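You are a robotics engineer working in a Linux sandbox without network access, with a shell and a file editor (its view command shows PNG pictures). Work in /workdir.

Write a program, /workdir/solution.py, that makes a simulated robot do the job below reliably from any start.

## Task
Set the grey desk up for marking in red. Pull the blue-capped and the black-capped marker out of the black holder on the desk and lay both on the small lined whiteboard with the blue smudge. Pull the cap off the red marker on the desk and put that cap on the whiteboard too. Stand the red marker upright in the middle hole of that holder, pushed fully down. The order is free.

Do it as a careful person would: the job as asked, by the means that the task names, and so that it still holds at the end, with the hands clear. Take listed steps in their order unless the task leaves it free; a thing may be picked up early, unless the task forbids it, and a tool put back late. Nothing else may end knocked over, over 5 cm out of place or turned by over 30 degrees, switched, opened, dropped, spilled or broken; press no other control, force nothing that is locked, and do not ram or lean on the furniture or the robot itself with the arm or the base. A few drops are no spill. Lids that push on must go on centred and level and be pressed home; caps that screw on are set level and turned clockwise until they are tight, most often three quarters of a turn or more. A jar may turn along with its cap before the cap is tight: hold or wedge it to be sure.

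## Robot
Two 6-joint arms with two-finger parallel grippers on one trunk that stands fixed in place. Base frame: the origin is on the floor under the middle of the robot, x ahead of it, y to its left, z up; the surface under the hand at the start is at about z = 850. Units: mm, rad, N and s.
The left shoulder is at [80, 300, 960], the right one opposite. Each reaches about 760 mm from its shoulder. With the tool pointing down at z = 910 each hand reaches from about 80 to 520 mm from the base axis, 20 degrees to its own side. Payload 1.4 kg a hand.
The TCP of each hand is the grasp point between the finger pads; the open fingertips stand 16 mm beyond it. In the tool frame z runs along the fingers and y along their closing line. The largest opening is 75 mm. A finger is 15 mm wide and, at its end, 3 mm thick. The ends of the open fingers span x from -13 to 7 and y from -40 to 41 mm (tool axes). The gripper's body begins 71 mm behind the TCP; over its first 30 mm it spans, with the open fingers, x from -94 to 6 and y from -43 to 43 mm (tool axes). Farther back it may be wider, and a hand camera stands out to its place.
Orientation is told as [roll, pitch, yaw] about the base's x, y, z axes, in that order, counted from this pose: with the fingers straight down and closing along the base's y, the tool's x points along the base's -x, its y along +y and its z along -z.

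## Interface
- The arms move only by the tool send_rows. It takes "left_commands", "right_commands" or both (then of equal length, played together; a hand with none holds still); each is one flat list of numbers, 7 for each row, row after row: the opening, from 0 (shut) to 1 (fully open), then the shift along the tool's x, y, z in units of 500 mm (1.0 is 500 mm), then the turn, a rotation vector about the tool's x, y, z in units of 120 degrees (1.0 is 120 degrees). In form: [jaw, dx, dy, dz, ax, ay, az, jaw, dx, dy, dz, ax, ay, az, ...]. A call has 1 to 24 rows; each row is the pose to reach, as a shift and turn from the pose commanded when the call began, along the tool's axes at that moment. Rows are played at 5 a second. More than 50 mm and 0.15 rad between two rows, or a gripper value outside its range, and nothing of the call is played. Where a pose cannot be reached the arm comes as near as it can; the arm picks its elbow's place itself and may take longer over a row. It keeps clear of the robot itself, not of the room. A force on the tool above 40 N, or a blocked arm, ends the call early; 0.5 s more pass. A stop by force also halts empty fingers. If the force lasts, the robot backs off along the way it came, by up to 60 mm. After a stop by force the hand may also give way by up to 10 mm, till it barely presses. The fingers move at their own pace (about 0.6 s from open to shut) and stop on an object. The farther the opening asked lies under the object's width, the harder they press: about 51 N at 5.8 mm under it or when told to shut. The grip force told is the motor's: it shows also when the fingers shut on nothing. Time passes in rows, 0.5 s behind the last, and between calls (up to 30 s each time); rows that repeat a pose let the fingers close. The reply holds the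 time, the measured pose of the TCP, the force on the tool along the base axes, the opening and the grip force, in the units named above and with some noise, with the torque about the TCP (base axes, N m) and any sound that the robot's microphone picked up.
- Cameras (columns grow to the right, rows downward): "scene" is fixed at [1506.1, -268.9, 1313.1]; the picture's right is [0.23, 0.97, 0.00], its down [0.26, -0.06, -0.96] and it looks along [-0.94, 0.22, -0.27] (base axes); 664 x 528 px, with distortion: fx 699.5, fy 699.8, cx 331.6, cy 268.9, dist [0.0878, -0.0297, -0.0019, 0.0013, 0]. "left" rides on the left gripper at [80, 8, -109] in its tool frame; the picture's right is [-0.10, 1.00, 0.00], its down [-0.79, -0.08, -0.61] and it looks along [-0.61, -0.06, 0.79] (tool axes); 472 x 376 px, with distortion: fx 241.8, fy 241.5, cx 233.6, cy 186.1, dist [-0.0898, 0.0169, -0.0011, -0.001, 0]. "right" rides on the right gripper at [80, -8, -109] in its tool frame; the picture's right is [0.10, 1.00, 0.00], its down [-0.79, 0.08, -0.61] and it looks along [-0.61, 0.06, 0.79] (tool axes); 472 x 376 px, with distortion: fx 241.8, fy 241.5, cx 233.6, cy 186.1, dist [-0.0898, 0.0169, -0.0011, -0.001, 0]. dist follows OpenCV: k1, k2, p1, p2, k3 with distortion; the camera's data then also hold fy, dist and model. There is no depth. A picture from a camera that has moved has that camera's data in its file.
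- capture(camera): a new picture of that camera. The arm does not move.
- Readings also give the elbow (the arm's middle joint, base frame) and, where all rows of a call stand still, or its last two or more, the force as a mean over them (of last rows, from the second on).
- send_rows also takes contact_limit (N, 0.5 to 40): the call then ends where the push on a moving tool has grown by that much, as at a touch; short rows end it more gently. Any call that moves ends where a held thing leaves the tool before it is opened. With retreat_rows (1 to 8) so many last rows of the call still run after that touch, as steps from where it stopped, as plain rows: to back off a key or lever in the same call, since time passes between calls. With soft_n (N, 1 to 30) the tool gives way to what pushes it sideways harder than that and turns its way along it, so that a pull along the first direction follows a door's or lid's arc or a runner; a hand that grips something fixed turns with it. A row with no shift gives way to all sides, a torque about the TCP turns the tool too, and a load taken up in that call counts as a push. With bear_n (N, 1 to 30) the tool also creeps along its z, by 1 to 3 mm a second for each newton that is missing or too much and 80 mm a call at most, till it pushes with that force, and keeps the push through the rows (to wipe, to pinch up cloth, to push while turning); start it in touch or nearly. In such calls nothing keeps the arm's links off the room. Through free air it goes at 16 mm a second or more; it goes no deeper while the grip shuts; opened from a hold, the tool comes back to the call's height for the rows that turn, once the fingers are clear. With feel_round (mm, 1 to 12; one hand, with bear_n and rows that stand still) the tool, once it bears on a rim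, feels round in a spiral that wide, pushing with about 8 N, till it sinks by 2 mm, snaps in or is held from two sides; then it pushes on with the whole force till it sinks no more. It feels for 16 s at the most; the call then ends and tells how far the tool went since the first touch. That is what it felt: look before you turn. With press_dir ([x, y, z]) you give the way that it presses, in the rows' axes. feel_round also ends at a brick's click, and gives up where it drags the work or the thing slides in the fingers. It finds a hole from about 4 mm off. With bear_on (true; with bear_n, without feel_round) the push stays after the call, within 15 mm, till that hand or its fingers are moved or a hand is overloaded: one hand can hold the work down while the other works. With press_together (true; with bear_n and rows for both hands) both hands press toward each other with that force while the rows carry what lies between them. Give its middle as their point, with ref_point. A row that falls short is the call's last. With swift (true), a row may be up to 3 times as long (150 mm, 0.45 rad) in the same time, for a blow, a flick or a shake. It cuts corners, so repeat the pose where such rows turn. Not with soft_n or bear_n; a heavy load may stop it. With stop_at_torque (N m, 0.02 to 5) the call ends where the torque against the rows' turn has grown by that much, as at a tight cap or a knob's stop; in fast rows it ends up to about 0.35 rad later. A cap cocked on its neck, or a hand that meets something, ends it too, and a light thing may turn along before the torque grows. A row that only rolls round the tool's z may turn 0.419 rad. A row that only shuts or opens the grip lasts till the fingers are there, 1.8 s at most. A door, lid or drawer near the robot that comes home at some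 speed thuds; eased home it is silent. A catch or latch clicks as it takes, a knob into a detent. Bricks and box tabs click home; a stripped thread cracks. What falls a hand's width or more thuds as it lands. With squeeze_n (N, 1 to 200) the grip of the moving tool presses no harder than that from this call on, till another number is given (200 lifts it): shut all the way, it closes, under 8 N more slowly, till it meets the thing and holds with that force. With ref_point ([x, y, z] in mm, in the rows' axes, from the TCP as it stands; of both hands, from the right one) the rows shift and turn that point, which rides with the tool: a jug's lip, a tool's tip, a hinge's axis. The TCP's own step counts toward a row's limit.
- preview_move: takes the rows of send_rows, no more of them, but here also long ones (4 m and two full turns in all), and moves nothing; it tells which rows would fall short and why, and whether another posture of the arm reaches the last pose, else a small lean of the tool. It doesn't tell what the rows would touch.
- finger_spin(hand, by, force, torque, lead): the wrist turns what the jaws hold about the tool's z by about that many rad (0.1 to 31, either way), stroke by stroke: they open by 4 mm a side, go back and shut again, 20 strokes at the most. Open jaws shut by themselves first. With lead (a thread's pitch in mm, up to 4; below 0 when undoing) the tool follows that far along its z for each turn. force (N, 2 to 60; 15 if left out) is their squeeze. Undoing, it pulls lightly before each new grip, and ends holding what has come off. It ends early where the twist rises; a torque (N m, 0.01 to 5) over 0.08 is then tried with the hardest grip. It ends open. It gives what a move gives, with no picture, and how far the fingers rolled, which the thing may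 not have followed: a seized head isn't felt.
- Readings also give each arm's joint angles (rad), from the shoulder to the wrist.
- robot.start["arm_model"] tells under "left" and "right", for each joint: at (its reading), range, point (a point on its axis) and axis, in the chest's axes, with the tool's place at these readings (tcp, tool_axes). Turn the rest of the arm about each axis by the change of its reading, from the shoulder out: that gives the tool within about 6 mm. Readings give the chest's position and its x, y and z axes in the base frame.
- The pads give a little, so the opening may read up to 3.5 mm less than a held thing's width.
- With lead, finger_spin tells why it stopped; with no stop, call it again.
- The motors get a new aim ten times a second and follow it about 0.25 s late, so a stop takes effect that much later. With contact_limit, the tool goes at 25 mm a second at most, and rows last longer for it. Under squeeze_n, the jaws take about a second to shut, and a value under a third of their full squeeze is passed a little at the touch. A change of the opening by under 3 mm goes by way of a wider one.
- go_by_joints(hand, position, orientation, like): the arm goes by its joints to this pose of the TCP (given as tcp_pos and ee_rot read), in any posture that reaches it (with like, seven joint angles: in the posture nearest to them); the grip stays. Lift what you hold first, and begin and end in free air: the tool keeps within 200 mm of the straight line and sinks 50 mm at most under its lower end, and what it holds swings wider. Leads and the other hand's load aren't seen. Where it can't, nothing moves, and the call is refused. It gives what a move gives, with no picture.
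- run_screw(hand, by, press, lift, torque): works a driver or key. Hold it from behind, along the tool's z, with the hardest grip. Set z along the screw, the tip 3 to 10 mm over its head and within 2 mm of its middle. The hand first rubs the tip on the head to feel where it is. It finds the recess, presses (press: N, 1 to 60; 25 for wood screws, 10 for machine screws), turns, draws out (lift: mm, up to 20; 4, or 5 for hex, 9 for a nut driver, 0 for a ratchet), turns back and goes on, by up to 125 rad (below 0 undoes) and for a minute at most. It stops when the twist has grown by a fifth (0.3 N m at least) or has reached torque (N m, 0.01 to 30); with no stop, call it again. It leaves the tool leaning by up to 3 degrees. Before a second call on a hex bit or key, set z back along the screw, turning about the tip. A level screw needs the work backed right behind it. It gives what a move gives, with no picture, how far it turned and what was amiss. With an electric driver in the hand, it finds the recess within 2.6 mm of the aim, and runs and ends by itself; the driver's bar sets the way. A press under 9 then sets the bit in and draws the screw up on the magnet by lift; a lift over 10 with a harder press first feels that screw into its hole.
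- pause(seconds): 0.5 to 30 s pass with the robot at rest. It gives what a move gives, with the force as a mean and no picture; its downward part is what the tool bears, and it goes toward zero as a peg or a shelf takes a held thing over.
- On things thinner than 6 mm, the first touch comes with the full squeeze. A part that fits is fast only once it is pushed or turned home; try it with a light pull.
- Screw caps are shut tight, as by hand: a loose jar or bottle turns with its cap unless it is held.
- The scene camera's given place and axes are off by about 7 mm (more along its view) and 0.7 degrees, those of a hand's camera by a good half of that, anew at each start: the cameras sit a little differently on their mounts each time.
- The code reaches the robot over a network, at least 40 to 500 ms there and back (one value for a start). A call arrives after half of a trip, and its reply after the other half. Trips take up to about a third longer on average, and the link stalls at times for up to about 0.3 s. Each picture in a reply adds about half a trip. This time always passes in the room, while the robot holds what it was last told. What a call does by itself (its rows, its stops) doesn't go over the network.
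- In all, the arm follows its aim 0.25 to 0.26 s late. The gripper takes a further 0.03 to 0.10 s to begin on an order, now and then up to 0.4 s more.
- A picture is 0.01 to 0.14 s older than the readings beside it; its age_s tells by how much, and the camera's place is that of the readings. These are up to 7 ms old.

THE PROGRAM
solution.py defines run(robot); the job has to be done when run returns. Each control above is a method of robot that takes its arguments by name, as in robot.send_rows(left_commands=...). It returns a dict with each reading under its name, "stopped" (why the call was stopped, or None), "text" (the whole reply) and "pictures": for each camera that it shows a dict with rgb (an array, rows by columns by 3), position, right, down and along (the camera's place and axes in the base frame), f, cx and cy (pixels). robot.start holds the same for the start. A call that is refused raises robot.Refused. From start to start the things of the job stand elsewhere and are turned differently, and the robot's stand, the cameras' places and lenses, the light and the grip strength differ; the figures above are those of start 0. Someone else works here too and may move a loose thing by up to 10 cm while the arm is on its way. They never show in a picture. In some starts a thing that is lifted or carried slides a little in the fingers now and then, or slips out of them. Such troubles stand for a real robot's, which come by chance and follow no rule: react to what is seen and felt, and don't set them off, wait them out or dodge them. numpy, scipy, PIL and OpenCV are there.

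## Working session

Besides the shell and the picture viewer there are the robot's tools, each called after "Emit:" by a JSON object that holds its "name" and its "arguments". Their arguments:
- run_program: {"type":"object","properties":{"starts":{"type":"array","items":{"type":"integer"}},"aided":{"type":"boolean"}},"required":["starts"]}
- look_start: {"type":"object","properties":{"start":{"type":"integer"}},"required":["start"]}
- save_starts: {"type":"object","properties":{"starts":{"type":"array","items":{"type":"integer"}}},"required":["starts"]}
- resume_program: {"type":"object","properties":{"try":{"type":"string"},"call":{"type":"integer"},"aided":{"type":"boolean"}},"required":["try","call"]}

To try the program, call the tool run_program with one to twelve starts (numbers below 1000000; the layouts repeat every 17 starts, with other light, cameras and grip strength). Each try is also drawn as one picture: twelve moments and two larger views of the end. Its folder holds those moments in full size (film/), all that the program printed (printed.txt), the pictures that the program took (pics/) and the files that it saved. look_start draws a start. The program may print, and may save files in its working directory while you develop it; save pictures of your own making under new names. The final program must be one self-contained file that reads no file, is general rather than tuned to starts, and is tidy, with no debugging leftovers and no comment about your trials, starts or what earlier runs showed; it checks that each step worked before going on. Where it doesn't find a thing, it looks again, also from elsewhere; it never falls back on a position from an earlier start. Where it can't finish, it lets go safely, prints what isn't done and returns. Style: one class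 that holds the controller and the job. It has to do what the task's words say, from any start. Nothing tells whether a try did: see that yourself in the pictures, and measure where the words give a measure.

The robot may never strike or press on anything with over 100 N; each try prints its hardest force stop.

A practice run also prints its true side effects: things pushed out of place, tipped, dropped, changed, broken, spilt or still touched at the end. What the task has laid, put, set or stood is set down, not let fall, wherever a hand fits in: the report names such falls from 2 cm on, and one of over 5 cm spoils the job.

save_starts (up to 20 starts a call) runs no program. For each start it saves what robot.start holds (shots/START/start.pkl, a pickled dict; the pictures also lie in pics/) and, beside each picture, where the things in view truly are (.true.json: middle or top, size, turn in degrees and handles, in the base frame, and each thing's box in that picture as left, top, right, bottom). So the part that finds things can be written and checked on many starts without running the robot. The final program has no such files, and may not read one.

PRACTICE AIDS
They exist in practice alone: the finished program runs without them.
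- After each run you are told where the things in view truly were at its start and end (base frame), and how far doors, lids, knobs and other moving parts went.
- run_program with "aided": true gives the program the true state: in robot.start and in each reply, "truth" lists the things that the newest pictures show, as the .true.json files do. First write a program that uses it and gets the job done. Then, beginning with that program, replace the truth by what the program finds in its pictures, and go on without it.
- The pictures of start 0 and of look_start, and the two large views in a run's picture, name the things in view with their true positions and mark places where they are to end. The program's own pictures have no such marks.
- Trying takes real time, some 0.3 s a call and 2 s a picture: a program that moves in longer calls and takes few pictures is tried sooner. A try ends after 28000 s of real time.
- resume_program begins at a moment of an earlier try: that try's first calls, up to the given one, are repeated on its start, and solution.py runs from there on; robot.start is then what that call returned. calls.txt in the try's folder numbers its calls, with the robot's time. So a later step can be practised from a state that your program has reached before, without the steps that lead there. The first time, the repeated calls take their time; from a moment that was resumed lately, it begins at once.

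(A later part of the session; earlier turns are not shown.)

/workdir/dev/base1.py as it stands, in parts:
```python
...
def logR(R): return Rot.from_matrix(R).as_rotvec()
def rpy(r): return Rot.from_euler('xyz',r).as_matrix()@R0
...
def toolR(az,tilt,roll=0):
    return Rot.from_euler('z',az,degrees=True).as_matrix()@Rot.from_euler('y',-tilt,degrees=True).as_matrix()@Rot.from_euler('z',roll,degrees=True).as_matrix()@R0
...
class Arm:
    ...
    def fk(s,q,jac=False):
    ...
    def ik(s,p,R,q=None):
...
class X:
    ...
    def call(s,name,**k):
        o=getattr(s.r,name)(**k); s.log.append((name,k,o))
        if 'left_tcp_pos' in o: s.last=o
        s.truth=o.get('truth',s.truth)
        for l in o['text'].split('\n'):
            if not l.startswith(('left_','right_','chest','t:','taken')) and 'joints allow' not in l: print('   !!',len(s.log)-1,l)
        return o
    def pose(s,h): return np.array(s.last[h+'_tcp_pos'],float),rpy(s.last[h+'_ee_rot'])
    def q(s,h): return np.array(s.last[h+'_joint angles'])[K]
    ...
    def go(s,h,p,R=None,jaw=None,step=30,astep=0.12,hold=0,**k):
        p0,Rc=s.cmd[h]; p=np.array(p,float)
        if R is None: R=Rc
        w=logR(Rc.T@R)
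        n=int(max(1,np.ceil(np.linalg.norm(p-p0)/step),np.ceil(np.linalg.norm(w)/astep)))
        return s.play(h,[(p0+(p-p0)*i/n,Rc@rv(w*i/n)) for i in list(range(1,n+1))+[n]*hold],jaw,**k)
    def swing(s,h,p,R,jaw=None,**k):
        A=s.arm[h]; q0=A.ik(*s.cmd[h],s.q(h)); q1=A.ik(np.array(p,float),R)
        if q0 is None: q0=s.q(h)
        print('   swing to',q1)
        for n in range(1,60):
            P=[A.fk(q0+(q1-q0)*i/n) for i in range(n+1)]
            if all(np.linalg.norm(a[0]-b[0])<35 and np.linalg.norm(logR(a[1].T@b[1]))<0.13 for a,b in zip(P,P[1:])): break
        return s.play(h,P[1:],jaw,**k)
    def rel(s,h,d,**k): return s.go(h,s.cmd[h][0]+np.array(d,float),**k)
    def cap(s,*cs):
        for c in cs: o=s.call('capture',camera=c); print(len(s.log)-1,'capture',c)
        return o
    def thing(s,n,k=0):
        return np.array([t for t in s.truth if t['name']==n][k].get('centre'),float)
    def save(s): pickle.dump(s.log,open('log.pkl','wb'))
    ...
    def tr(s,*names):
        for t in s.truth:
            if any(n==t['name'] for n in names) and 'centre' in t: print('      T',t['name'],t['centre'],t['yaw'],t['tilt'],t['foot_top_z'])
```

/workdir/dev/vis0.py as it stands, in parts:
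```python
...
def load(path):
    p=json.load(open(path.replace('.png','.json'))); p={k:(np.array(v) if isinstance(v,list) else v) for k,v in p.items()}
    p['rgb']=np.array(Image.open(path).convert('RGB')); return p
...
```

View /tmp/m.png

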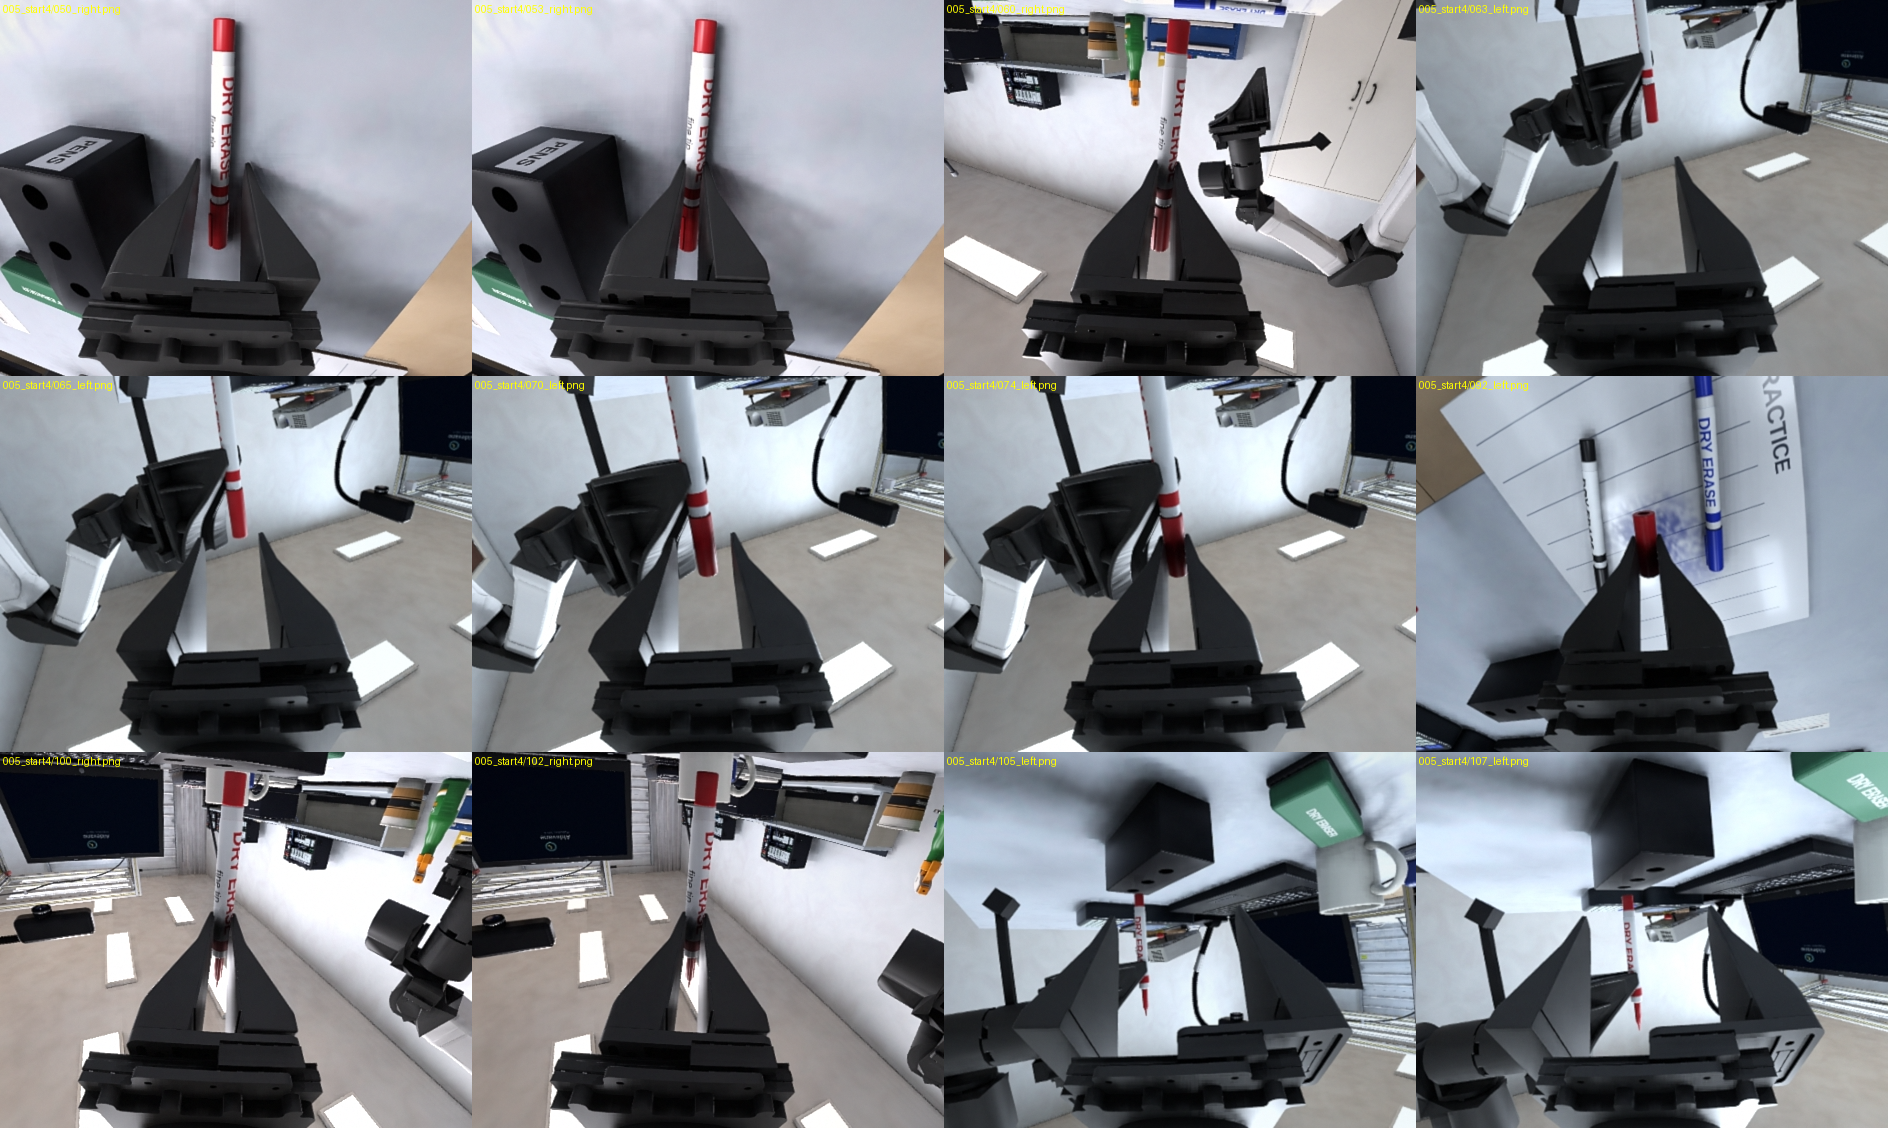

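View /tmp/m2.png

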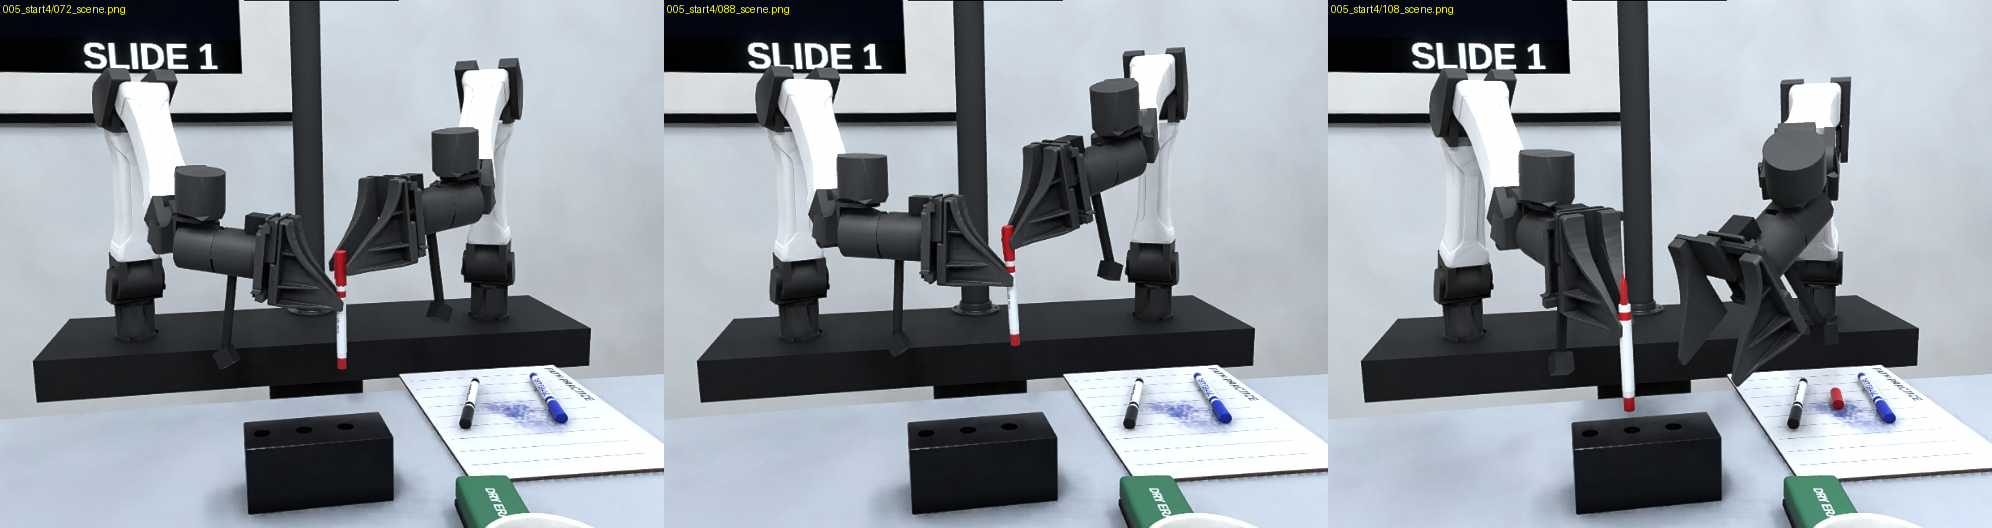

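```bash
cd /workdir/dev; cat > e4.py <<'EOF'
KP=np.array([80,80,80,20,20,15.])
def run(robot):
    if 'arm_model' not in robot.start:
        print('no arm model'); st=pickle.load(open('/workdir/runs/005_start4/log.pkl','rb'))[0][2]; robot.start['arm_model']=st['arm_model']
    x=X(robot); RM='red marker'; HO='desk marker holder'; x.jaw={'left':0,'right':0}
    wb=np.array([464,187,852.])
    try:
        q0={h:x.arm[h].ik(*x.pose(h),x.q(h)) for h in x.jaw}
        for F in range(3,31,2):
            k={}
            for h,sg in (('left',1),('right',-1)):
                A=x.arm[h]; J=A.fk(q0[h],True)[2][:3]/1000
                p,R=A.fk(q0[h]+J.T@(UP*sg*F)/KP); p0,Rc=x.cmd[h]
                d=Rc.T@(p-p0)/500; w=logR(Rc.T@R)/(2*np.pi/3)
                k[h+'_commands']=[float(v) for f in (.5,1,1) for v in [0,*(d*f),*(w*f)]]; x.cmd[h]=(p,R)
            o=x.call('send_rows',**k)
            print(F,[(o[h+'_tcp_pos'],o[h+'_ee_rot'],o[h+'_wrist_force']) for h in x.jaw]); x.tr(RM)
            if 'pop' in o['text']: break
        x.tr(RM,'marker cap')
        x.cap('scene','right','left')
        RL=toolR(-65,85)
        x.go('left',x.cmd['left'][0]-RL[:,2]*100,RL)
        p=np.array([wb[0]-25,wb[1],915]); az=np.degrees(np.arctan2(p[1]-300,p[0]-60))
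        x.swing('left',p,toolR(az,-3))
        x.rel('left',[0,0,-50],step=10); x.tr('marker cap')
        x.rel('left',[0,0,0],jaw=0.35,hold=1)
        x.rel('left',[-10,0,50])
        hole=np.array([601,-81,912.])
        az=np.degrees(np.arctan2(hole[1]+300,hole[0]-60)); R=toolR(az,82)
        x.swing('right',hole+[-90,-40,100],R)
        x.go('right',hole+[0,0,90]-R[:,2]*10,R)
        x.swing('left',hole+[-20,60,110],toolR(-50,40),jaw=1); x.cap('left','scene')
        for off in ([5,0],[0,4],[3,0],[0,-2.5],[0,0]):
            hole=np.array([t for t in x.truth if 'second hole' in t['name']][0]['top'])+[0,0,30]
            for i in range(5):
                e=hole+[off[0],off[1],66+6]-x.thing(RM)
                if np.abs(e).max()<1.1: break
                x.rel('right',e*[1,1,1.3])
            print('OFFSET',off); x.tr(RM,HO); x.cap('left','scene')
            for i in range(4):
                x.rel('right',[0,0,-13],step=4); x.tr(RM,HO)
                if i==1 and x.thing(RM)[2]>976: break
            x.cap('scene')
            if off!=[0,0]:
                x.rel('right',[0,0,hole[2]+66+25-x.thing(RM)[2]+10],step=8); x.tr(RM,HO)
        x.rel('right',[0,0,-15],step=4); x.tr(RM,HO)
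        x.rel('right',[0,0,15],step=4); x.tr(RM,HO)
        x.rel('right',[0,0,0],jaw=0.4,hold=1); x.tr(RM,HO)
        x.rel('right',-R[:,2]*60); x.tr(RM,HO); x.cap('scene','right','left')
    finally:
        x.save()
EOF
cat base1.py e4.py > ../solution.py
```

```text
(no output)
```

Emit:
{"name": "resume_program", "arguments": {"try": "005_start4", "call": 62, "aided": true}}

```text
start 4: the program crashed; ended at 97 s after 15 calls; force stops 0; side effects: desk marker red is still touched; picture: runs/006_start4/film.png
truly, at the start (base frame, mm): blue marker middle [600.0, -43.0, 948.0], turned -90.0 degrees; lap whiteboard middle [466.0, 182.0, 852.0], turned 0.0 degrees; black marker middle [600.0, -120.0, 948.0], turned -50.0 degrees; red marker middle [519.0, -134.0, 856.0], turned 0.0 degrees; lap whiteboard top [466.0, 182.0, 855.0], turned 0.0 degrees; desk marker holder second hole top [600.0, -81.0, 882.0], turned -90.0 degrees; marker cap middle [519.0, -78.0, 857.0], turned 0.0 degrees; marker cap middle [600.0, -120.0, 1004.0], turned -50.0 degrees; desk marker holder middle [600.0, -70.0, 881.0], turned -90.0 degrees; marker cap middle [600.0, -43.0, 1004.0], turned -90.0 degrees; board eraser middle [710.0, 65.0, 865.0], turned -6.0 degrees; board cleaner spray middle [720.0, 505.0, 962.0], turned 60.0 degrees; pendant reset key middle [752.0, -534.0, 897.0], slid to -0.0 (shut 0.0, open 2.0)
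truly, at the end (base frame, mm): blue marker middle [431.0, 232.0, 861.0], turned -101.0 degrees; lap whiteboard middle [464.0, 187.0, 852.0], turned 0.0 degrees; black marker middle [434.0, 138.0, 861.0], turned -112.0 degrees; red marker middle [591.0, -79.0, 1001.0], turned -117.0 degrees; lap whiteboard top [464.0, 187.0, 855.0], turned 0.0 degrees; desk marker holder second hole top [601.0, -81.0, 882.0], turned -89.0 degrees; marker cap middle [438.0, 184.0, 862.0], turned -108.0 degrees; marker cap middle [486.0, 220.0, 862.0], turned -101.0 degrees; marker cap middle [485.0, 115.0, 862.0], turned -112.0 degrees; desk marker holder middle [601.0, -69.0, 881.0], turned -89.0 degrees; board eraser middle [710.0, 65.0, 865.0], turned -6.0 degrees; mug middle [855.0, 50.0, 897.0], turned 110.0 degrees; board cleaner spray trigger middle [705.0, 478.0, 1030.0], turned to -0.0 degrees (shut 0.0, open 20.0); black laptop middle [974.0, -222.0, 862.0], turned -89.0 degrees; board cleaner spray middle [720.0, 505.0, 962.0], turned 60.0 degrees; pre-inked stamp middle [960.0, 110.0, 881.0], turned -80.0 degrees
truly, parts that move: pendant reset key slides from 0 (shut) to 2 (open) mm: -0 at the start, -0 to -0 on the way, -0 at the end; laptop space bar slides from 0 (shut) to 2 (open) mm: -0 at the start, -0 to -0 on the way, -0 at the end; board cleaner spray trigger turns from 0 (shut) to 20 (open) degrees: -0 at the start, -0 to -0 on the way, -0 at the end
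.5, 1029.8], [-0.033, -1.475, -1.093], [-0.5, 1.9, -8.0]), ([422.8, -23.6, 969.1], [0.094, -1.423, 1.121], [-2.3, -0.3, 5.8])]
      T red marker [416.0, -14.0, 967.0] -70.0 1 [901.0, 1033.0]
   !! 5 heard: pop
11 [([421.6, -13.5, 1098.5], [2.194, -1.419, 2.965], [-0.9, 0.3, -1.3]), ([404.5, -32.0, 921.3], [0.482, -1.269, 0.735], [-1.5, -0.8, 0.1])]
      T red marker [397.0, -24.0, 916.0] -71.0 11 [850.0, 982.0]
      T red marker [397.0, -24.0, 916.0] -71.0 11 [850.0, 982.0]
      T marker cap [424.0, -21.0, 1095.0] -71.0 12 [1073.0, 1116.0]
      T marker cap [485.0, 115.0, 862.0] -112.0 89 [853.0, 871.0]
      T marker cap [486.0, 220.0, 862.0] -101.0 89 [853.0, 871.0]
6 capture scene
7 capture right
8 capture left
9 t 85.4 left at [ 377.7   75.  1108.8] err [ 0.38 -1.97 -6.23] rot [-0.09  0.6  -0.18] F [2.5, -1.3, -1.9] gap 12.1 51.6
   swing to [ 0.29  0.75  1.07  1.38  1.57 -0.  ]
10 t 88.9 left at [437.3 182.8 915.2] err [-1.66 -4.21  0.22] rot [-0.41 -0.37 -0.69] F [2.9, -1.1, 1.1] gap 12.0 52.3
11 t 90.6 left at [440.  182.4 874.1] err [ 1.04 -4.61  9.12] rot [-0.67 -0.83 -0.57] F [3.0, -1.7, 4.7] gap 12.0 51.5
      T marker cap [438.0, 182.0, 862.0] -70.0 87 [854.0, 870.0]
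      T marker cap [486.0, 220.0, 862.0] -101.0 89 [853.0, 871.0]
      T marker cap [485.0, 115.0, 862.0] -112.0 89 [853.0, 871.0]
12 t 92.3 left at [438.8 182.1 874.8] err [-0.16 -4.91  9.82] rot [-0.62 -0.67 -0.68] F [-2.2, 0.2, -0.7] gap 26.2 0.0
13 t 93.3 left at [427.4 184.9 907. ] err [-1.56 -2.11 -7.98] rot [-0.01  0.95 -0.45] F [-2.6, 0.3, -2.6] gap 26.2 0.1
   swing to [ 0.38  0.08  2.3  -0.66  1.56 -0.  ]
14 t 95.4 right at [ 508.7 -116.6 1001.4] err [ -2.29   4.41 -10.59] rot [-0.41  1.21  0.87] F [0.3, 0.6, -0.9] gap 9.7 52.4
15 t 96.7 right at [ 589.9  -82.3 1002.9] err [-1.92  2.42 -0.49] rot [ 0.15 -0.36  0.48] F [-7.0, -3.5, -0.5] gap 9.7 52.2
   swing to None
Traceback (most recent call last):
  File "solution.py", line 128, in run
    x.swing('left',hole+[-20,60,110],toolR(-50,40),jaw=1); x.cap('left','scene')
    ~~~~~~~^^^^^^^^^^^^^^^^^^^^^^^^^^^^^^^^^^^^^^^^^^^^^^
  File "solution.py", line 77, in swing
    P=[A.fk(q0+(q1-q0)*i/n) for i in range(n+1)]
                ~~^~~
TypeError: unsupported operand type(s) for -: 'NoneType' and 'float'
```

```bash
cd /workdir/dev; head -14 ../runs/006_start4/printed.txt | cut -c1-200; sed -i 's/x.swing(.left.,hole+\[-20,60,110\],toolR(-50,40),jaw=1)/x.swing("left",hole+[-50,70,100],toolR(-45,48),jaw=1)/' e4.py; sed -i 's/P=\[A.fk(q0+(q1-q0)/if q1 is None: print("UNREACHABLE"); return\n            P=[A.fk(q0+(q1-q0)/' base1.py;  cat base1.py e4.py > ../solution.py; python3 -c "
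from base1 import *
st=pickle.load(open('../shots/0/start.pkl','rb')); L=Arm(st,'left');Rr=Arm(st,'right')
hole=np.array([600,-81,912.])
print(L.ik(hole+[-50,70,100],toolR(-45,48)))"
```

```text
3 [([414.1, -8.8, 1029.7], [-0.025, -1.482, -1.103], [-3.7, 2.9, -2.6]), ([422.0, -24.1, 972.0], [0.082, -1.419, 1.133], [-1.9, -1.8, 2.2])]
      T red marker [416.0, -15.0, 968.0] -70.0 1 [902.0, 1034.0]
5 [([414.5, -8.6, 1029.8], [-0.022, -1.48, -1.103], [-0.9, 1.4, -5.1]), ([422.8, -23.1, 971.1], [0.07, -1.424, 1.147], [-0.1, -0.7, 2.6])]
      T red marker [416.0, -15.0, 968.0] -70.0 1 [902.0, 1034.0]
7 [([414.6, -8.6, 1030.0], [-0.02, -1.48, -1.106], [-1.2, 1.6, -7.1]), ([422.8, -23.2, 970.3], [0.078, -1.422, 1.138], [1.0, -0.4, 6.3])]
      T red marker [416.0, -14.0, 967.0] -70.0 1 [901.0, 1033.0]
9 [([415.0, -8.5, 1029.8], [-0.033, -1.475, -1.093], [-0.5, 1.9, -8.0]), ([422.8, -23.6, 969.1], [0.094, -1.423, 1.121], [-2.3, -0.3, 5.8])]
      T red marker [416.0, -14.0, 967.0] -70.0 1 [901.0, 1033.0]
   !! 5 heard: pop
11 [([421.6, -13.5, 1098.5], [2.194, -1.419, 2.965], [-0.9, 0.3, -1.3]), ([404.5, -32.0, 921.3], [0.482, -1.269, 0.735], [-1.5, -0.8, 0.1])]
      T red marker [397.0, -24.0, 916.0] -71.0 11 [850.0, 982.0]
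      T red marker [397.0, -24.0, 916.0] -71.0 11 [850.0, 982.0]
      T marker cap [424.0, -21.0, 1095.0] -71.0 12 [1073.0, 1116.0]
      T marker cap [485.0, 115.0, 862.0] -112.0 89 [853.0, 871.0]
[ 0.52  0.68  0.97  0.67  1.38 -0.18]
```

Emit:
{"name": "resume_program", "arguments": {"try": "005_start4", "call": 62, "aided": true}}

```text
start 4: the program ran to its end; ended at 154 s after 77 calls; force stops 0; side effects: none; picture: runs/007_start4/film.png
truly, at the start (base frame, mm): blue marker middle [600.0, -43.0, 948.0], turned -90.0 degrees; lap whiteboard middle [466.0, 182.0, 852.0], turned 0.0 degrees; black marker middle [600.0, -120.0, 948.0], turned -50.0 degrees; red marker middle [519.0, -134.0, 856.0], turned 0.0 degrees; lap whiteboard top [466.0, 182.0, 855.0], turned 0.0 degrees; desk marker holder second hole top [600.0, -81.0, 882.0], turned -90.0 degrees; marker cap middle [519.0, -78.0, 857.0], turned 0.0 degrees; marker cap middle [600.0, -120.0, 1004.0], turned -50.0 degrees; desk marker holder middle [600.0, -70.0, 881.0], turned -90.0 degrees; marker cap middle [600.0, -43.0, 1004.0], turned -90.0 degrees; board eraser middle [710.0, 65.0, 865.0], turned -6.0 degrees; board cleaner spray middle [720.0, 505.0, 962.0], turned 60.0 degrees; pendant reset key middle [752.0, -534.0, 897.0], slid to -0.0 (shut 0.0, open 2.0)
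truly, at the end (base frame, mm): blue marker middle [431.0, 232.0, 861.0], turned -101.0 degrees; lap whiteboard middle [464.0, 187.0, 852.0], turned 0.0 degrees; black marker middle [434.0, 138.0, 861.0], turned -112.0 degrees; red marker middle [510.0, -63.0, 855.0], turned 152.0 degrees; lap whiteboard top [464.0, 187.0, 855.0], turned 0.0 degrees; desk marker holder second hole top [601.0, -81.0, 882.0], turned -90.0 degrees; desk marker holder middle [601.0, -69.0, 881.0], turned -90.0 degrees; marker cap middle [485.0, 115.0, 862.0], turned -112.0 degrees; board eraser middle [710.0, 65.0, 865.0], turned -6.0 degrees; marker cap middle [438.0, 183.0, 862.0], turned -108.0 degrees; marker cap middle [486.0, 220.0, 862.0], turned -101.0 degrees; mug middle [855.0, 50.0, 897.0], turned 110.0 degrees; laptop space bar middle [949.0, -212.0, 875.0], slid to -0.0 (shut 0.0, open 2.0); pre-inked stamp middle [960.0, 110.0, 881.0], turned -80.0 degrees
truly, parts that move: pendant reset key slides from 0 (shut) to 2 (open) mm: -0 at the start, -0 to -0 on the way, -0 at the end; board cleaner spray trigger turns from 0 (shut) to 20 (open) degrees: -0 at the start, -0 to -0 on the way, -0 at the end; laptop space bar slides from 0 (shut) to 2 (open) mm: -0 at the start, -0 to -0 on the way, -0 at the end
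118.0 2 [915.0, 1048.0]
      T desk marker holder [601.0, -69.0, 881.0] -90.0 0 [850.0, 912.0]
61 t 140.8 right at [601.9 -87.2 990.9] err [ 0.08  2.02 -8.89] rot [-0.02  0.62  0.58] F [-1.8, -1.1, -2.4] gap 9.7 52.5
62 t 141.7 right at [600.2 -82.7 992. ] err [ 0.38  3.52 -2.59] rot [0.03 0.33 0.75] F [3.0, 0.9, 0.3] gap 9.7 52.1
63 t 142.6 right at [599.2 -83.9 990.3] err [0.38 4.32 2.21] rot [ 0.17 -0.04  0.7 ] F [0.7, 0.3, 1.9] gap 9.7 52.3
64 t 143.5 right at [600.6 -84.8 987.8] err [0.78 5.42 4.91] rot [ 0.27 -0.31  0.64] F [0.2, 1.2, 1.8] gap 9.7 51.8
65 t 144.4 right at [599.7 -86.2 984.4] err [-0.12  6.02  4.11] rot [ 0.24 -0.2   0.64] F [0.7, 1.0, 2.0] gap 9.7 51.9
OFFSET [0, 0]
      T red marker [600.0, -80.0, 982.0] -118.0 2 [916.0, 1049.0]
      T desk marker holder [601.0, -69.0, 881.0] -90.0 0 [850.0, 912.0]
66 capture left
67 capture scene
68 t 146.4 right at [601.1 -85.6 979.3] err [ 1.28  6.62 12.01] rot [ 0.68 -1.32  0.64] F [0.0, 0.4, 3.4] gap 9.7 52.2
      T red marker [602.0, -79.0, 978.0] -118.0 3 [912.0, 1044.0]
      T desk marker holder [601.0, -69.0, 881.0] -90.0 0 [850.0, 912.0]
69 t 147.9 right at [603.4 -84.8 978.3] err [ 3.58  7.42 24.01] rot [ 1.43 -3.3   0.59] F [-1.0, 0.6, 3.5] gap 9.7 51.9
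      T red marker [604.0, -79.0, 978.0] -118.0 5 [912.0, 1044.0]
      T desk marker holder [601.0, -69.0, 881.0] -90.0 0 [850.0, 912.0]
70 capture scene
71 t 149.6 right at [607.  -83.2 977.1] err [ 7.18  9.02 37.81] rot [ 2.3  -5.55  0.65] F [-0.4, -0.1, 5.8] gap 9.6 52.1
      T red marker [608.0, -77.0, 978.0] -117.0 7 [912.0, 1044.0]
      T desk marker holder [601.0, -69.0, 881.0] -90.0 0 [850.0, 912.0]
72 t 151.1 right at [606.6 -84.  977.9] err [ 6.78  8.22 23.61] rot [ 2.08 -4.96  0.76] F [1.2, 1.1, 0.0] gap 9.6 51.9
      T red marker [608.0, -77.0, 978.0] -117.0 7 [912.0, 1044.0]
      T desk marker holder [601.0, -69.0, 881.0] -90.0 0 [850.0, 912.0]
73 t 152.4 right at [602.3 -85.5 962.1] err [2.48 6.72 7.81] rot [ 0.74 -1.42  0.76] F [2.1, 0.7, 0.6] gap 29.8 0.0
      T red marker [579.0, -98.0, 964.0] -115.0 43 [911.0, 1017.0]
      T desk marker holder [601.0, -69.0, 881.0] -90.0 0 [850.0, 912.0]
   !! 74 heard: thud
74 t 153.5 right at [ 546.6 -108.8  959.2] err [ 1.85  5.71 -3.44] rot [0.11 0.24 0.64] F [6.7, 3.2, -1.5] gap 29.8 0.1
      T red marker [518.0, -72.0, 869.0] 11.0 83 [855.0, 884.0]
      T desk marker holder [601.0, -69.0, 881.0] -90.0 0 [850.0, 912.0]
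75 capture scene
76 capture right
77 capture left
```

```bash
cd /workdir/dev; sed -n '/capture scene/,$p' ../runs/007_start4/printed.txt | grep -v "marker cap\|capture\|holder \[601.0, -69.0, 881.0\] -89" | sed -n 12,100p | cut -c1-150
```

```text
19 t 100.9 right at [602.3 -80.8 980.8] err [-3.52  6.92  0.81] rot [ 0.23 -0.02  0.75] F [-3.0, -0.7, 2.2] gap 9.7 51.6
20 t 101.8 right at [607.1 -88.2 983.2] err [-1.72  5.52 -3.29] rot [0.28 0.12 0.4 ] F [-4.6, -0.9, -0.5] gap 9.7 52.3
21 t 102.7 right at [606.1 -87.7 981.5] err [-0.72  5.02 -8.89] rot [0.12 0.55 0.51] F [-1.3, 0.1, -2.4] gap 9.7 52.3
22 t 103.6 right at [605.4 -87.2 982.9] err [ -0.42   4.52 -13.99] rot [-0.1   1.14  0.63] F [-0.6, -0.4, -4.1] gap 9.7 51.9
23 t 104.5 right at [605.8 -86.1 990.7] err [ -0.02   3.62 -11.39] rot [-0.04  0.98  0.63] F [-0.9, -0.4, -2.3] gap 9.7 51.5
OFFSET [5, 0]
      T red marker [607.0, -82.0, 988.0] -117.0 2 [921.0, 1054.0]
26 t 106.6 right at [606.8 -85.5 994.3] err [0.98 4.22 5.21] rot [ 0.46 -0.36  0.63] F [1.4, 0.3, 1.5] gap 9.7 52.1
      T red marker [608.0, -82.0, 992.0] -117.0 3 [926.0, 1059.0]
27 t 108.1 right at [606.2 -85.8 981.8] err [0.38 3.92 5.71] rot [ 0.4  -0.2   0.63] F [-0.4, -0.2, 1.4] gap 9.7 51.8
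      T red marker [608.0, -82.0, 980.0] -117.0 2 [914.0, 1046.0]
29 t 110.0 right at [605.7 -86.1 996.7] err [ -0.12   3.62 -12.39] rot [-0.03  0.92  0.63] F [4.3, 0.8, -3.1] gap 9.7 52.0
      T red marker [607.0, -82.0, 993.0] -117.0 2 [927.0, 1060.0]
30 t 110.9 right at [601.6 -81.9 993.9] err [ 1.78  2.82 -3.49] rot [0.06 0.47 0.63] F [6.7, 3.0, -0.9] gap 9.7 52.2
31 t 111.8 right at [598.4 -81.  989.4] err [0.58 2.72 1.11] rot [0.17 0.08 0.58] F [1.8, -0.3, 2.6] gap 9.7 51.9
32 t 112.7 right at [599.4 -79.8 988.2] err [0.58 2.92 3.81] rot [ 0.28 -0.19  0.7 ] F [0.7, 0.7, 2.0] gap 9.7 51.9
33 t 113.6 right at [599.7 -80.1 985.5] err [0.88 3.62 3.71] rot [ 0.27 -0.19  0.64] F [3.6, 0.7, 1.4] gap 9.7 52.3
OFFSET [0, 4]
      T red marker [601.0, -76.0, 983.0] -117.0 2 [917.0, 1049.0]
36 t 115.6 right at [601.5 -79.7 979.6] err [ 2.68  4.02 10.81] rot [ 0.67 -1.2   0.58] F [0.5, -0.2, 4.3] gap 9.7 52.2
      T red marker [603.0, -75.0, 978.0] -117.0 3 [912.0, 1044.0]
37 t 117.0 right at [604.1 -77.9 978.7] err [ 5.28  5.82 22.91] rot [ 1.39 -3.01  0.64] F [-0.3, 0.9, 3.0] gap 9.7 52.4
      T red marker [606.0, -74.0, 978.0] -117.0 5 [912.0, 1044.0]
39 t 119.0 right at [597.8 -80.9 980.8] err [-1.02  2.82 -9.99] rot [0.   0.5  0.64] F [-0.8, -0.6, -3.0] gap 9.7 51.4
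      T red marker [599.0, -77.0, 978.0] -117.0 2 [912.0, 1044.0]
40 t 119.8 right at [601.5 -82.2 984.9] err [ -2.32   5.52 -13.69] rot [-0.16  1.    0.63] F [-2.7, 0.6, -4.6] gap 9.7 52.9
41 t 120.8 right at [604.8 -87.8 988.3] err [ -1.02   4.92 -12.89] rot [-0.1   1.08  0.46] F [-0.3, 0.5, -2.7] gap 9.7 52.2
OFFSET [3, 0]
      T red marker [605.0, -82.0, 985.0] -117.0 2 [919.0, 1051.0]
44 t 122.8 right at [605.7 -87.5 992.1] err [-0.12  5.22  3.91] rot [ 0.39 -0.15  0.57] F [0.0, 0.3, 1.8] gap 9.7 51.8
      T red marker [607.0, -82.0, 990.0] -117.0 2 [924.0, 1056.0]
45 t 124.2 right at [606.7 -87.2 980. ] err [0.88 5.52 4.81] rot [ 0.44 -0.31  0.52] F [0.6, 1.2, 2.5] gap 9.7 52.2
      T red marker [607.0, -81.0, 978.0] -117.0 3 [912.0, 1044.0]
47 t 126.2 right at [605.7 -87.6 997.8] err [ -0.12   5.12 -12.39] rot [-0.05  0.98  0.57] F [2.7, 1.5, -3.4] gap 9.7 51.8
      T red marker [606.0, -82.0, 995.0] -117.0 2 [929.0, 1061.0]
48 t 127.1 right at [602.1 -89.3 992.2] err [ 1.28  4.92 -3.69] rot [0.11 0.55 0.46] F [2.2, 1.4, 1.3] gap 9.7 51.7
49 t 128.0 right at [599.6 -90.1 988.6] err [0.78 4.62 0.51] rot [0.21 0.28 0.57] F [1.5, 0.7, 0.8] gap 9.7 51.9
50 t 128.9 right at [600.1 -89.7 989.8] err [0.28 4.52 4.31] rot [ 0.38 -0.21  0.4 ] F [0.6, 0.6, 1.8] gap 9.7 52.0
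51 t 129.7 right at [600.4 -89.1 984. ] err [0.58 4.62 3.71] rot [ 0.34 -0.1   0.52] F [-1.8, -0.7, 2.3] gap 9.7 51.4
52 t 130.7 right at [600.2 -88.2 984.2] err [0.38 5.02 1.31] rot [ 0.34 -0.1   0.52] F [-1.1, -0.6, 0.4] gap 9.7 51.7
OFFSET [0, -2.5]
      T red marker [601.0, -84.0, 982.0] -118.0 2 [916.0, 1048.0]
55 t 132.7 right at [600.6 -88.2 973.6] err [0.78 5.02 3.71] rot [ 0.38 -0.21  0.52] F [1.1, 0.7, 2.6] gap 9.7 51.9
      T red marker [602.0, -84.0, 972.0] -118.0 2 [905.0, 1038.0]
56 t 134.1 right at [600.8 -88.6 961.7] err [0.98 4.62 4.81] rot [ 0.41 -0.26  0.57] F [-2.1, -0.6, 3.2] gap 9.7 51.9
      T red marker [602.0, -84.0, 960.0] -118.0 2 [894.0, 1026.0]
57 t 135.6 right at [600.8 -88.5 950. ] err [0.98 4.72 6.11] rot [ 0.48 -0.48  0.52] F [0.0, -0.5, 2.4] gap 9.7 52.2
      T red marker [602.0, -84.0, 948.0] -118.0 3 [882.0, 1014.0]
58 t 137.1 right at [603.  -87.4 949. ] err [ 3.18  5.82 18.11] rot [ 1.11 -2.14  0.58] F [-1.1, -0.3, 4.1] gap 9.7 51.5
      T red marker [604.0, -82.0, 948.0] -118.0 4 [882.0, 1014.0]
      T desk marker holder [605.0, -68.0, 881.0] -88.0 0 [850.0, 912.0]
60 t 139.9 right at [598.5 -89.7 984.5] err [ -1.32   3.52 -11.39] rot [-0.1   0.83  0.58] F [-0.5, 1.2, -2.1] gap 9.7 51.9
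      T red marker [599.0, -85.0, 981.0] -118.0 2 [915.0, 1048.0]
      T desk marker holder [601.0, -69.0, 881.0] -90.0 0 [850.0, 912.0]
61 t 140.8 right at [601.9 -87.2 990.9] err [ 0.08  2.02 -8.89] rot [-0.02  0.62  0.58] F [-1.8, -1.1, -2.4] gap 9.7 52.5
62 t 141.7 right at [600.2 -82.7 992. ] err [ 0.38  3.52 -2.59] rot [0.03 0.33 0.75] F [3.0, 0.9, 0.3] gap 9.7 52.1
63 t 142.6 right at [599.2 -83.9 990.3] err [0.38 4.32 2.21] rot [ 0.17 -0.04  0.7 ] F [0.7, 0.3, 1.9] gap 9.7 52.3
64 t 143.5 right at [600.6 -84.8 987.8] err [0.78 5.42 4.91] rot [ 0.27 -0.31  0.64] F [0.2, 1.2, 1.8] gap 9.7 51.8
65 t 144.4 right at [599.7 -86.2 984.4] err [-0.12  6.02  4.11] rot [ 0.24 -0.2   0.64] F [0.7, 1.0, 2.0] gap 9.7 51.9
OFFSET [0, 0]
      T red marker [600.0, -80.0, 982.0] -118.0 2 [916.0, 1049.0]
      T desk marker holder [601.0, -69.0, 881.0] -90.0 0 [850.0, 912.0]
68 t 146.4 right at [601.1 -85.6 979.3] err [ 1.28  6.62 12.01] rot [ 0.68 -1.32  0.64] F [0.0, 0.4, 3.4] gap 9.7 52.2
      T red marker [602.0, -79.0, 978.0] -118.0 3 [912.0, 1044.0]
      T desk marker holder [601.0, -69.0, 881.0] -90.0 0 [850.0, 912.0]
69 t 147.9 right at [603.4 -84.8 978.3] err [ 3.58  7.42 24.01] rot [ 1.43 -3.3   0.59] F [-1.0, 0.6, 3.5] gap 9.7 51.9
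      T red marker [604.0, -79.0, 978.0] -118.0 5 [912.0, 1044.0]
      T desk marker holder [601.0, -69.0, 881.0] -90.0 0 [850.0, 912.0]
71 t 149.6 right at [607.  -83.2 977.1] err [ 7.18  9.02 37.81] rot [ 2.3  -5.55  0.65] F [-0.4, -0.1, 5.8] gap 9.6 52.1
      T red marker [608.0, -77.0, 978.0] -117.0 7 [912.0, 1044.0]
      T desk marker holder [601.0, -69.0, 881.0] -90.0 0 [850.0, 912.0]
72 t 151.1 right at [606.6 -84.  977.9] err [ 6.78  8.22 23.61] rot [ 2.08 -4.96  0.76] F [1.2, 1.1, 0.0] gap 9.6 51.9
      T red marker [608.0, -77.0, 978.0] -117.0 7 [912.0, 1044.0]
      T desk marker holder [601.0, -69.0, 881.0] -90.0 0 [850.0, 912.0]
73 t 152.4 right at [602.3 -85.5 962.1] err [2.48 6.72 7.81] rot [ 0.74 -1.42  0.76] F [2.1, 0.7, 0.6] gap 29.8 0.0
      T red marker [579.0, -98.0, 964.0] -115.0 43 [911.0, 1017.0]
      T desk marker holder [601.0, -69.0, 881.0] -90.0 0 [850.0, 912.0]
   !! 74 heard: thud
74 t 153.5 right at [ 546.6 -108.8  959.2] err [ 1.85  5.71 -3.44] rot [0.11 0.24 0.64] F [6.7, 3.2, -1.5] gap 29.8 0.1
      T red marker [518.0, -72.0, 869.0] 11.0 83 [855.0, 884.0]
      T desk marker holder [601.0, -69.0, 881.0] -90.0 0 [850.0, 912.0]
```

```bash
cd /workdir/dev; cat > an3.py <<'EOF'
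from base1 import *
import cv2
from PIL import Image
for s in range(0,17,3):
    st=pickle.load(open(f'../shots/{s}/start.pkl','rb'))
    for h in ('left','right'):
        pic=st['pictures'][h]; p=np.array(st[h+'_tcp_pos']); R=rpy(st[h+'_ee_rot'])
        C=np.array([pic['right'],pic['down'],pic['along']])
        print(s,h,R.T@(pic['position']-p),np.round(C@R,3)[[0,2]].ravel()*10,pic['f'],pic['fy'],pic['cx'],pic['cy'],pic['dist']*100,st[h+'_finger_gap'])
st=pickle.load(open(f'../shots/9/start.pkl','rb'))
Image.fromarray(st['pictures']['left']['rgb'][140:340,50:420]).resize((1850,1000),Image.BICUBIC).point(lambda v:int(255*(v/255)**0.6)).save('/tmp/m.png')
EOF
python3 an3.py
```

```text
0 left [  79.63    8.21 -110.07] [-0.96  9.95 -0.   -6.09 -0.59  7.91] 241.8 241.5 233.6 186.1 [-8.98  1.69 -0.11 -0.1   0.  ] 74.6
0 right [  80.08   -7.76 -109.71] [ 0.97  9.95  0.   -6.09  0.59  7.91] 241.8 241.5 233.6 186.1 [-8.98  1.69 -0.11 -0.1   0.  ] 75.2
3 left [  80.54    7.31 -110.33] [-0.99  9.95 -0.01 -6.08 -0.59  7.91] 241.8 241.5 233.6 186.1 [-8.98  1.69 -0.11 -0.1   0.  ] 74.9
3 right [  80.25   -7.9  -109.7 ] [ 0.97  9.95  0.   -6.09  0.59  7.91] 241.8 241.5 233.6 186.1 [-8.98  1.69 -0.11 -0.1   0.  ] 74.9
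6 left [  79.35    7.86 -110.41] [-0.97  9.95  0.02 -6.09 -0.61  7.91] 241.8 241.5 233.6 186.1 [-8.98  1.69 -0.11 -0.1   0.  ] 74.9
6 right [  80.17   -7.63 -109.66] [ 0.96  9.95  0.02 -6.11  0.58  7.9 ] 241.8 241.5 233.6 186.1 [-8.98  1.69 -0.11 -0.1   0.  ] 74.9
9 left [  79.86    8.55 -109.98] [-0.98  9.95 -0.   -6.09 -0.6   7.91] 241.8 241.5 233.6 186.1 [-8.98  1.69 -0.11 -0.1   0.  ] 74.9
9 right [  80.38   -7.99 -109.85] [ 0.97  9.95 -0.   -6.09  0.6   7.91] 241.8 241.5 233.6 186.1 [-8.98  1.69 -0.11 -0.1   0.  ] 75.1
12 left [  79.98    7.51 -109.56] [-0.98  9.95  0.   -6.1  -0.6   7.9 ] 241.8 241.5 233.6 186.1 [-8.98  1.69 -0.11 -0.1   0.  ] 75.1
12 right [  80.02   -8.02 -109.57] [ 0.98  9.95 -0.01 -6.11  0.61  7.89] 241.8 241.5 233.6 186.1 [-8.98  1.69 -0.11 -0.1   0.  ] 75.1
15 left [  80.17    8.61 -110.14] [-0.98  9.95 -0.   -6.09 -0.6   7.91] 241.8 241.5 233.6 186.1 [-8.98  1.69 -0.11 -0.1   0.  ] 75.1
15 right [  80.19   -7.9  -109.83] [ 0.99  9.95  0.01 -6.1   0.6   7.9 ] 241.8 241.5 233.6 186.1 [-8.98  1.69 -0.11 -0.1   0.  ] 75.1
```

View /tmp/m.png

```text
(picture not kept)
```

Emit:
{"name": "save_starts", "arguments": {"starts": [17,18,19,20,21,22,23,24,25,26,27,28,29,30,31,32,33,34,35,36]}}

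```text
shots/17: start.pkl, pics/000_scene.true.json, pics/000_right.true.json, pics/000_left.true.json
shots/18: start.pkl, pics/000_scene.true.json, pics/000_right.true.json, pics/000_left.true.json
shots/19: start.pkl, pics/000_scene.true.json, pics/000_right.true.json, pics/000_left.true.json
shots/20: start.pkl, pics/000_scene.true.json, pics/000_right.true.json, pics/000_left.true.json
shots/21: start.pkl, pics/000_scene.true.json, pics/000_right.true.json, pics/000_left.true.json
shots/22: start.pkl, pics/000_scene.true.json, pics/000_right.true.json, pics/000_left.true.json
shots/23: start.pkl, pics/000_scene.true.json, pics/000_right.true.json, pics/000_left.true.json
shots/24: start.pkl, pics/000_scene.true.json, pics/000_right.true.json, pics/000_left.true.json
shots/25: start.pkl, pics/000_scene.true.json, pics/000_right.true.json, pics/000_left.true.json
shots/26: start.pkl, pics/000_scene.true.json, pics/000_right.true.json, pics/000_left.true.json
shots/27: start.pkl, pics/000_scene.true.json, pics/000_right.true.json, pics/000_left.true.json
shots/28: start.pkl, pics/000_scene.true.json, pics/000_right.true.json, pics/000_left.true.json
shots/29: start.pkl, pics/000_scene.true.json, pics/000_right.true.json, pics/000_left.true.json
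shots/30: start.pkl, pics/000_scene.true.json, pics/000_right.true.json, pics/000_left.true.json
shots/31: start.pkl, pics/000_scene.true.json, pics/000_right.true.json, pics/000_left.true.json
shots/32: start.pkl, pics/000_scene.true.json, pics/000_right.true.json, pics/000_left.true.json
shots/33: start.pkl, pics/000_scene.true.json, pics/000_right.true.json, pics/000_left.true.json
shots/34: start.pkl, pics/000_scene.true.json, pics/000_right.true.json, pics/000_left.true.json
shots/35: start.pkl, pics/000_scene.true.json, pics/000_right.true.json, pics/000_left.true.json
shots/36: start.pkl, pics/000_scene.true.json, pics/000_right.true.json, pics/000_left.true.json
```

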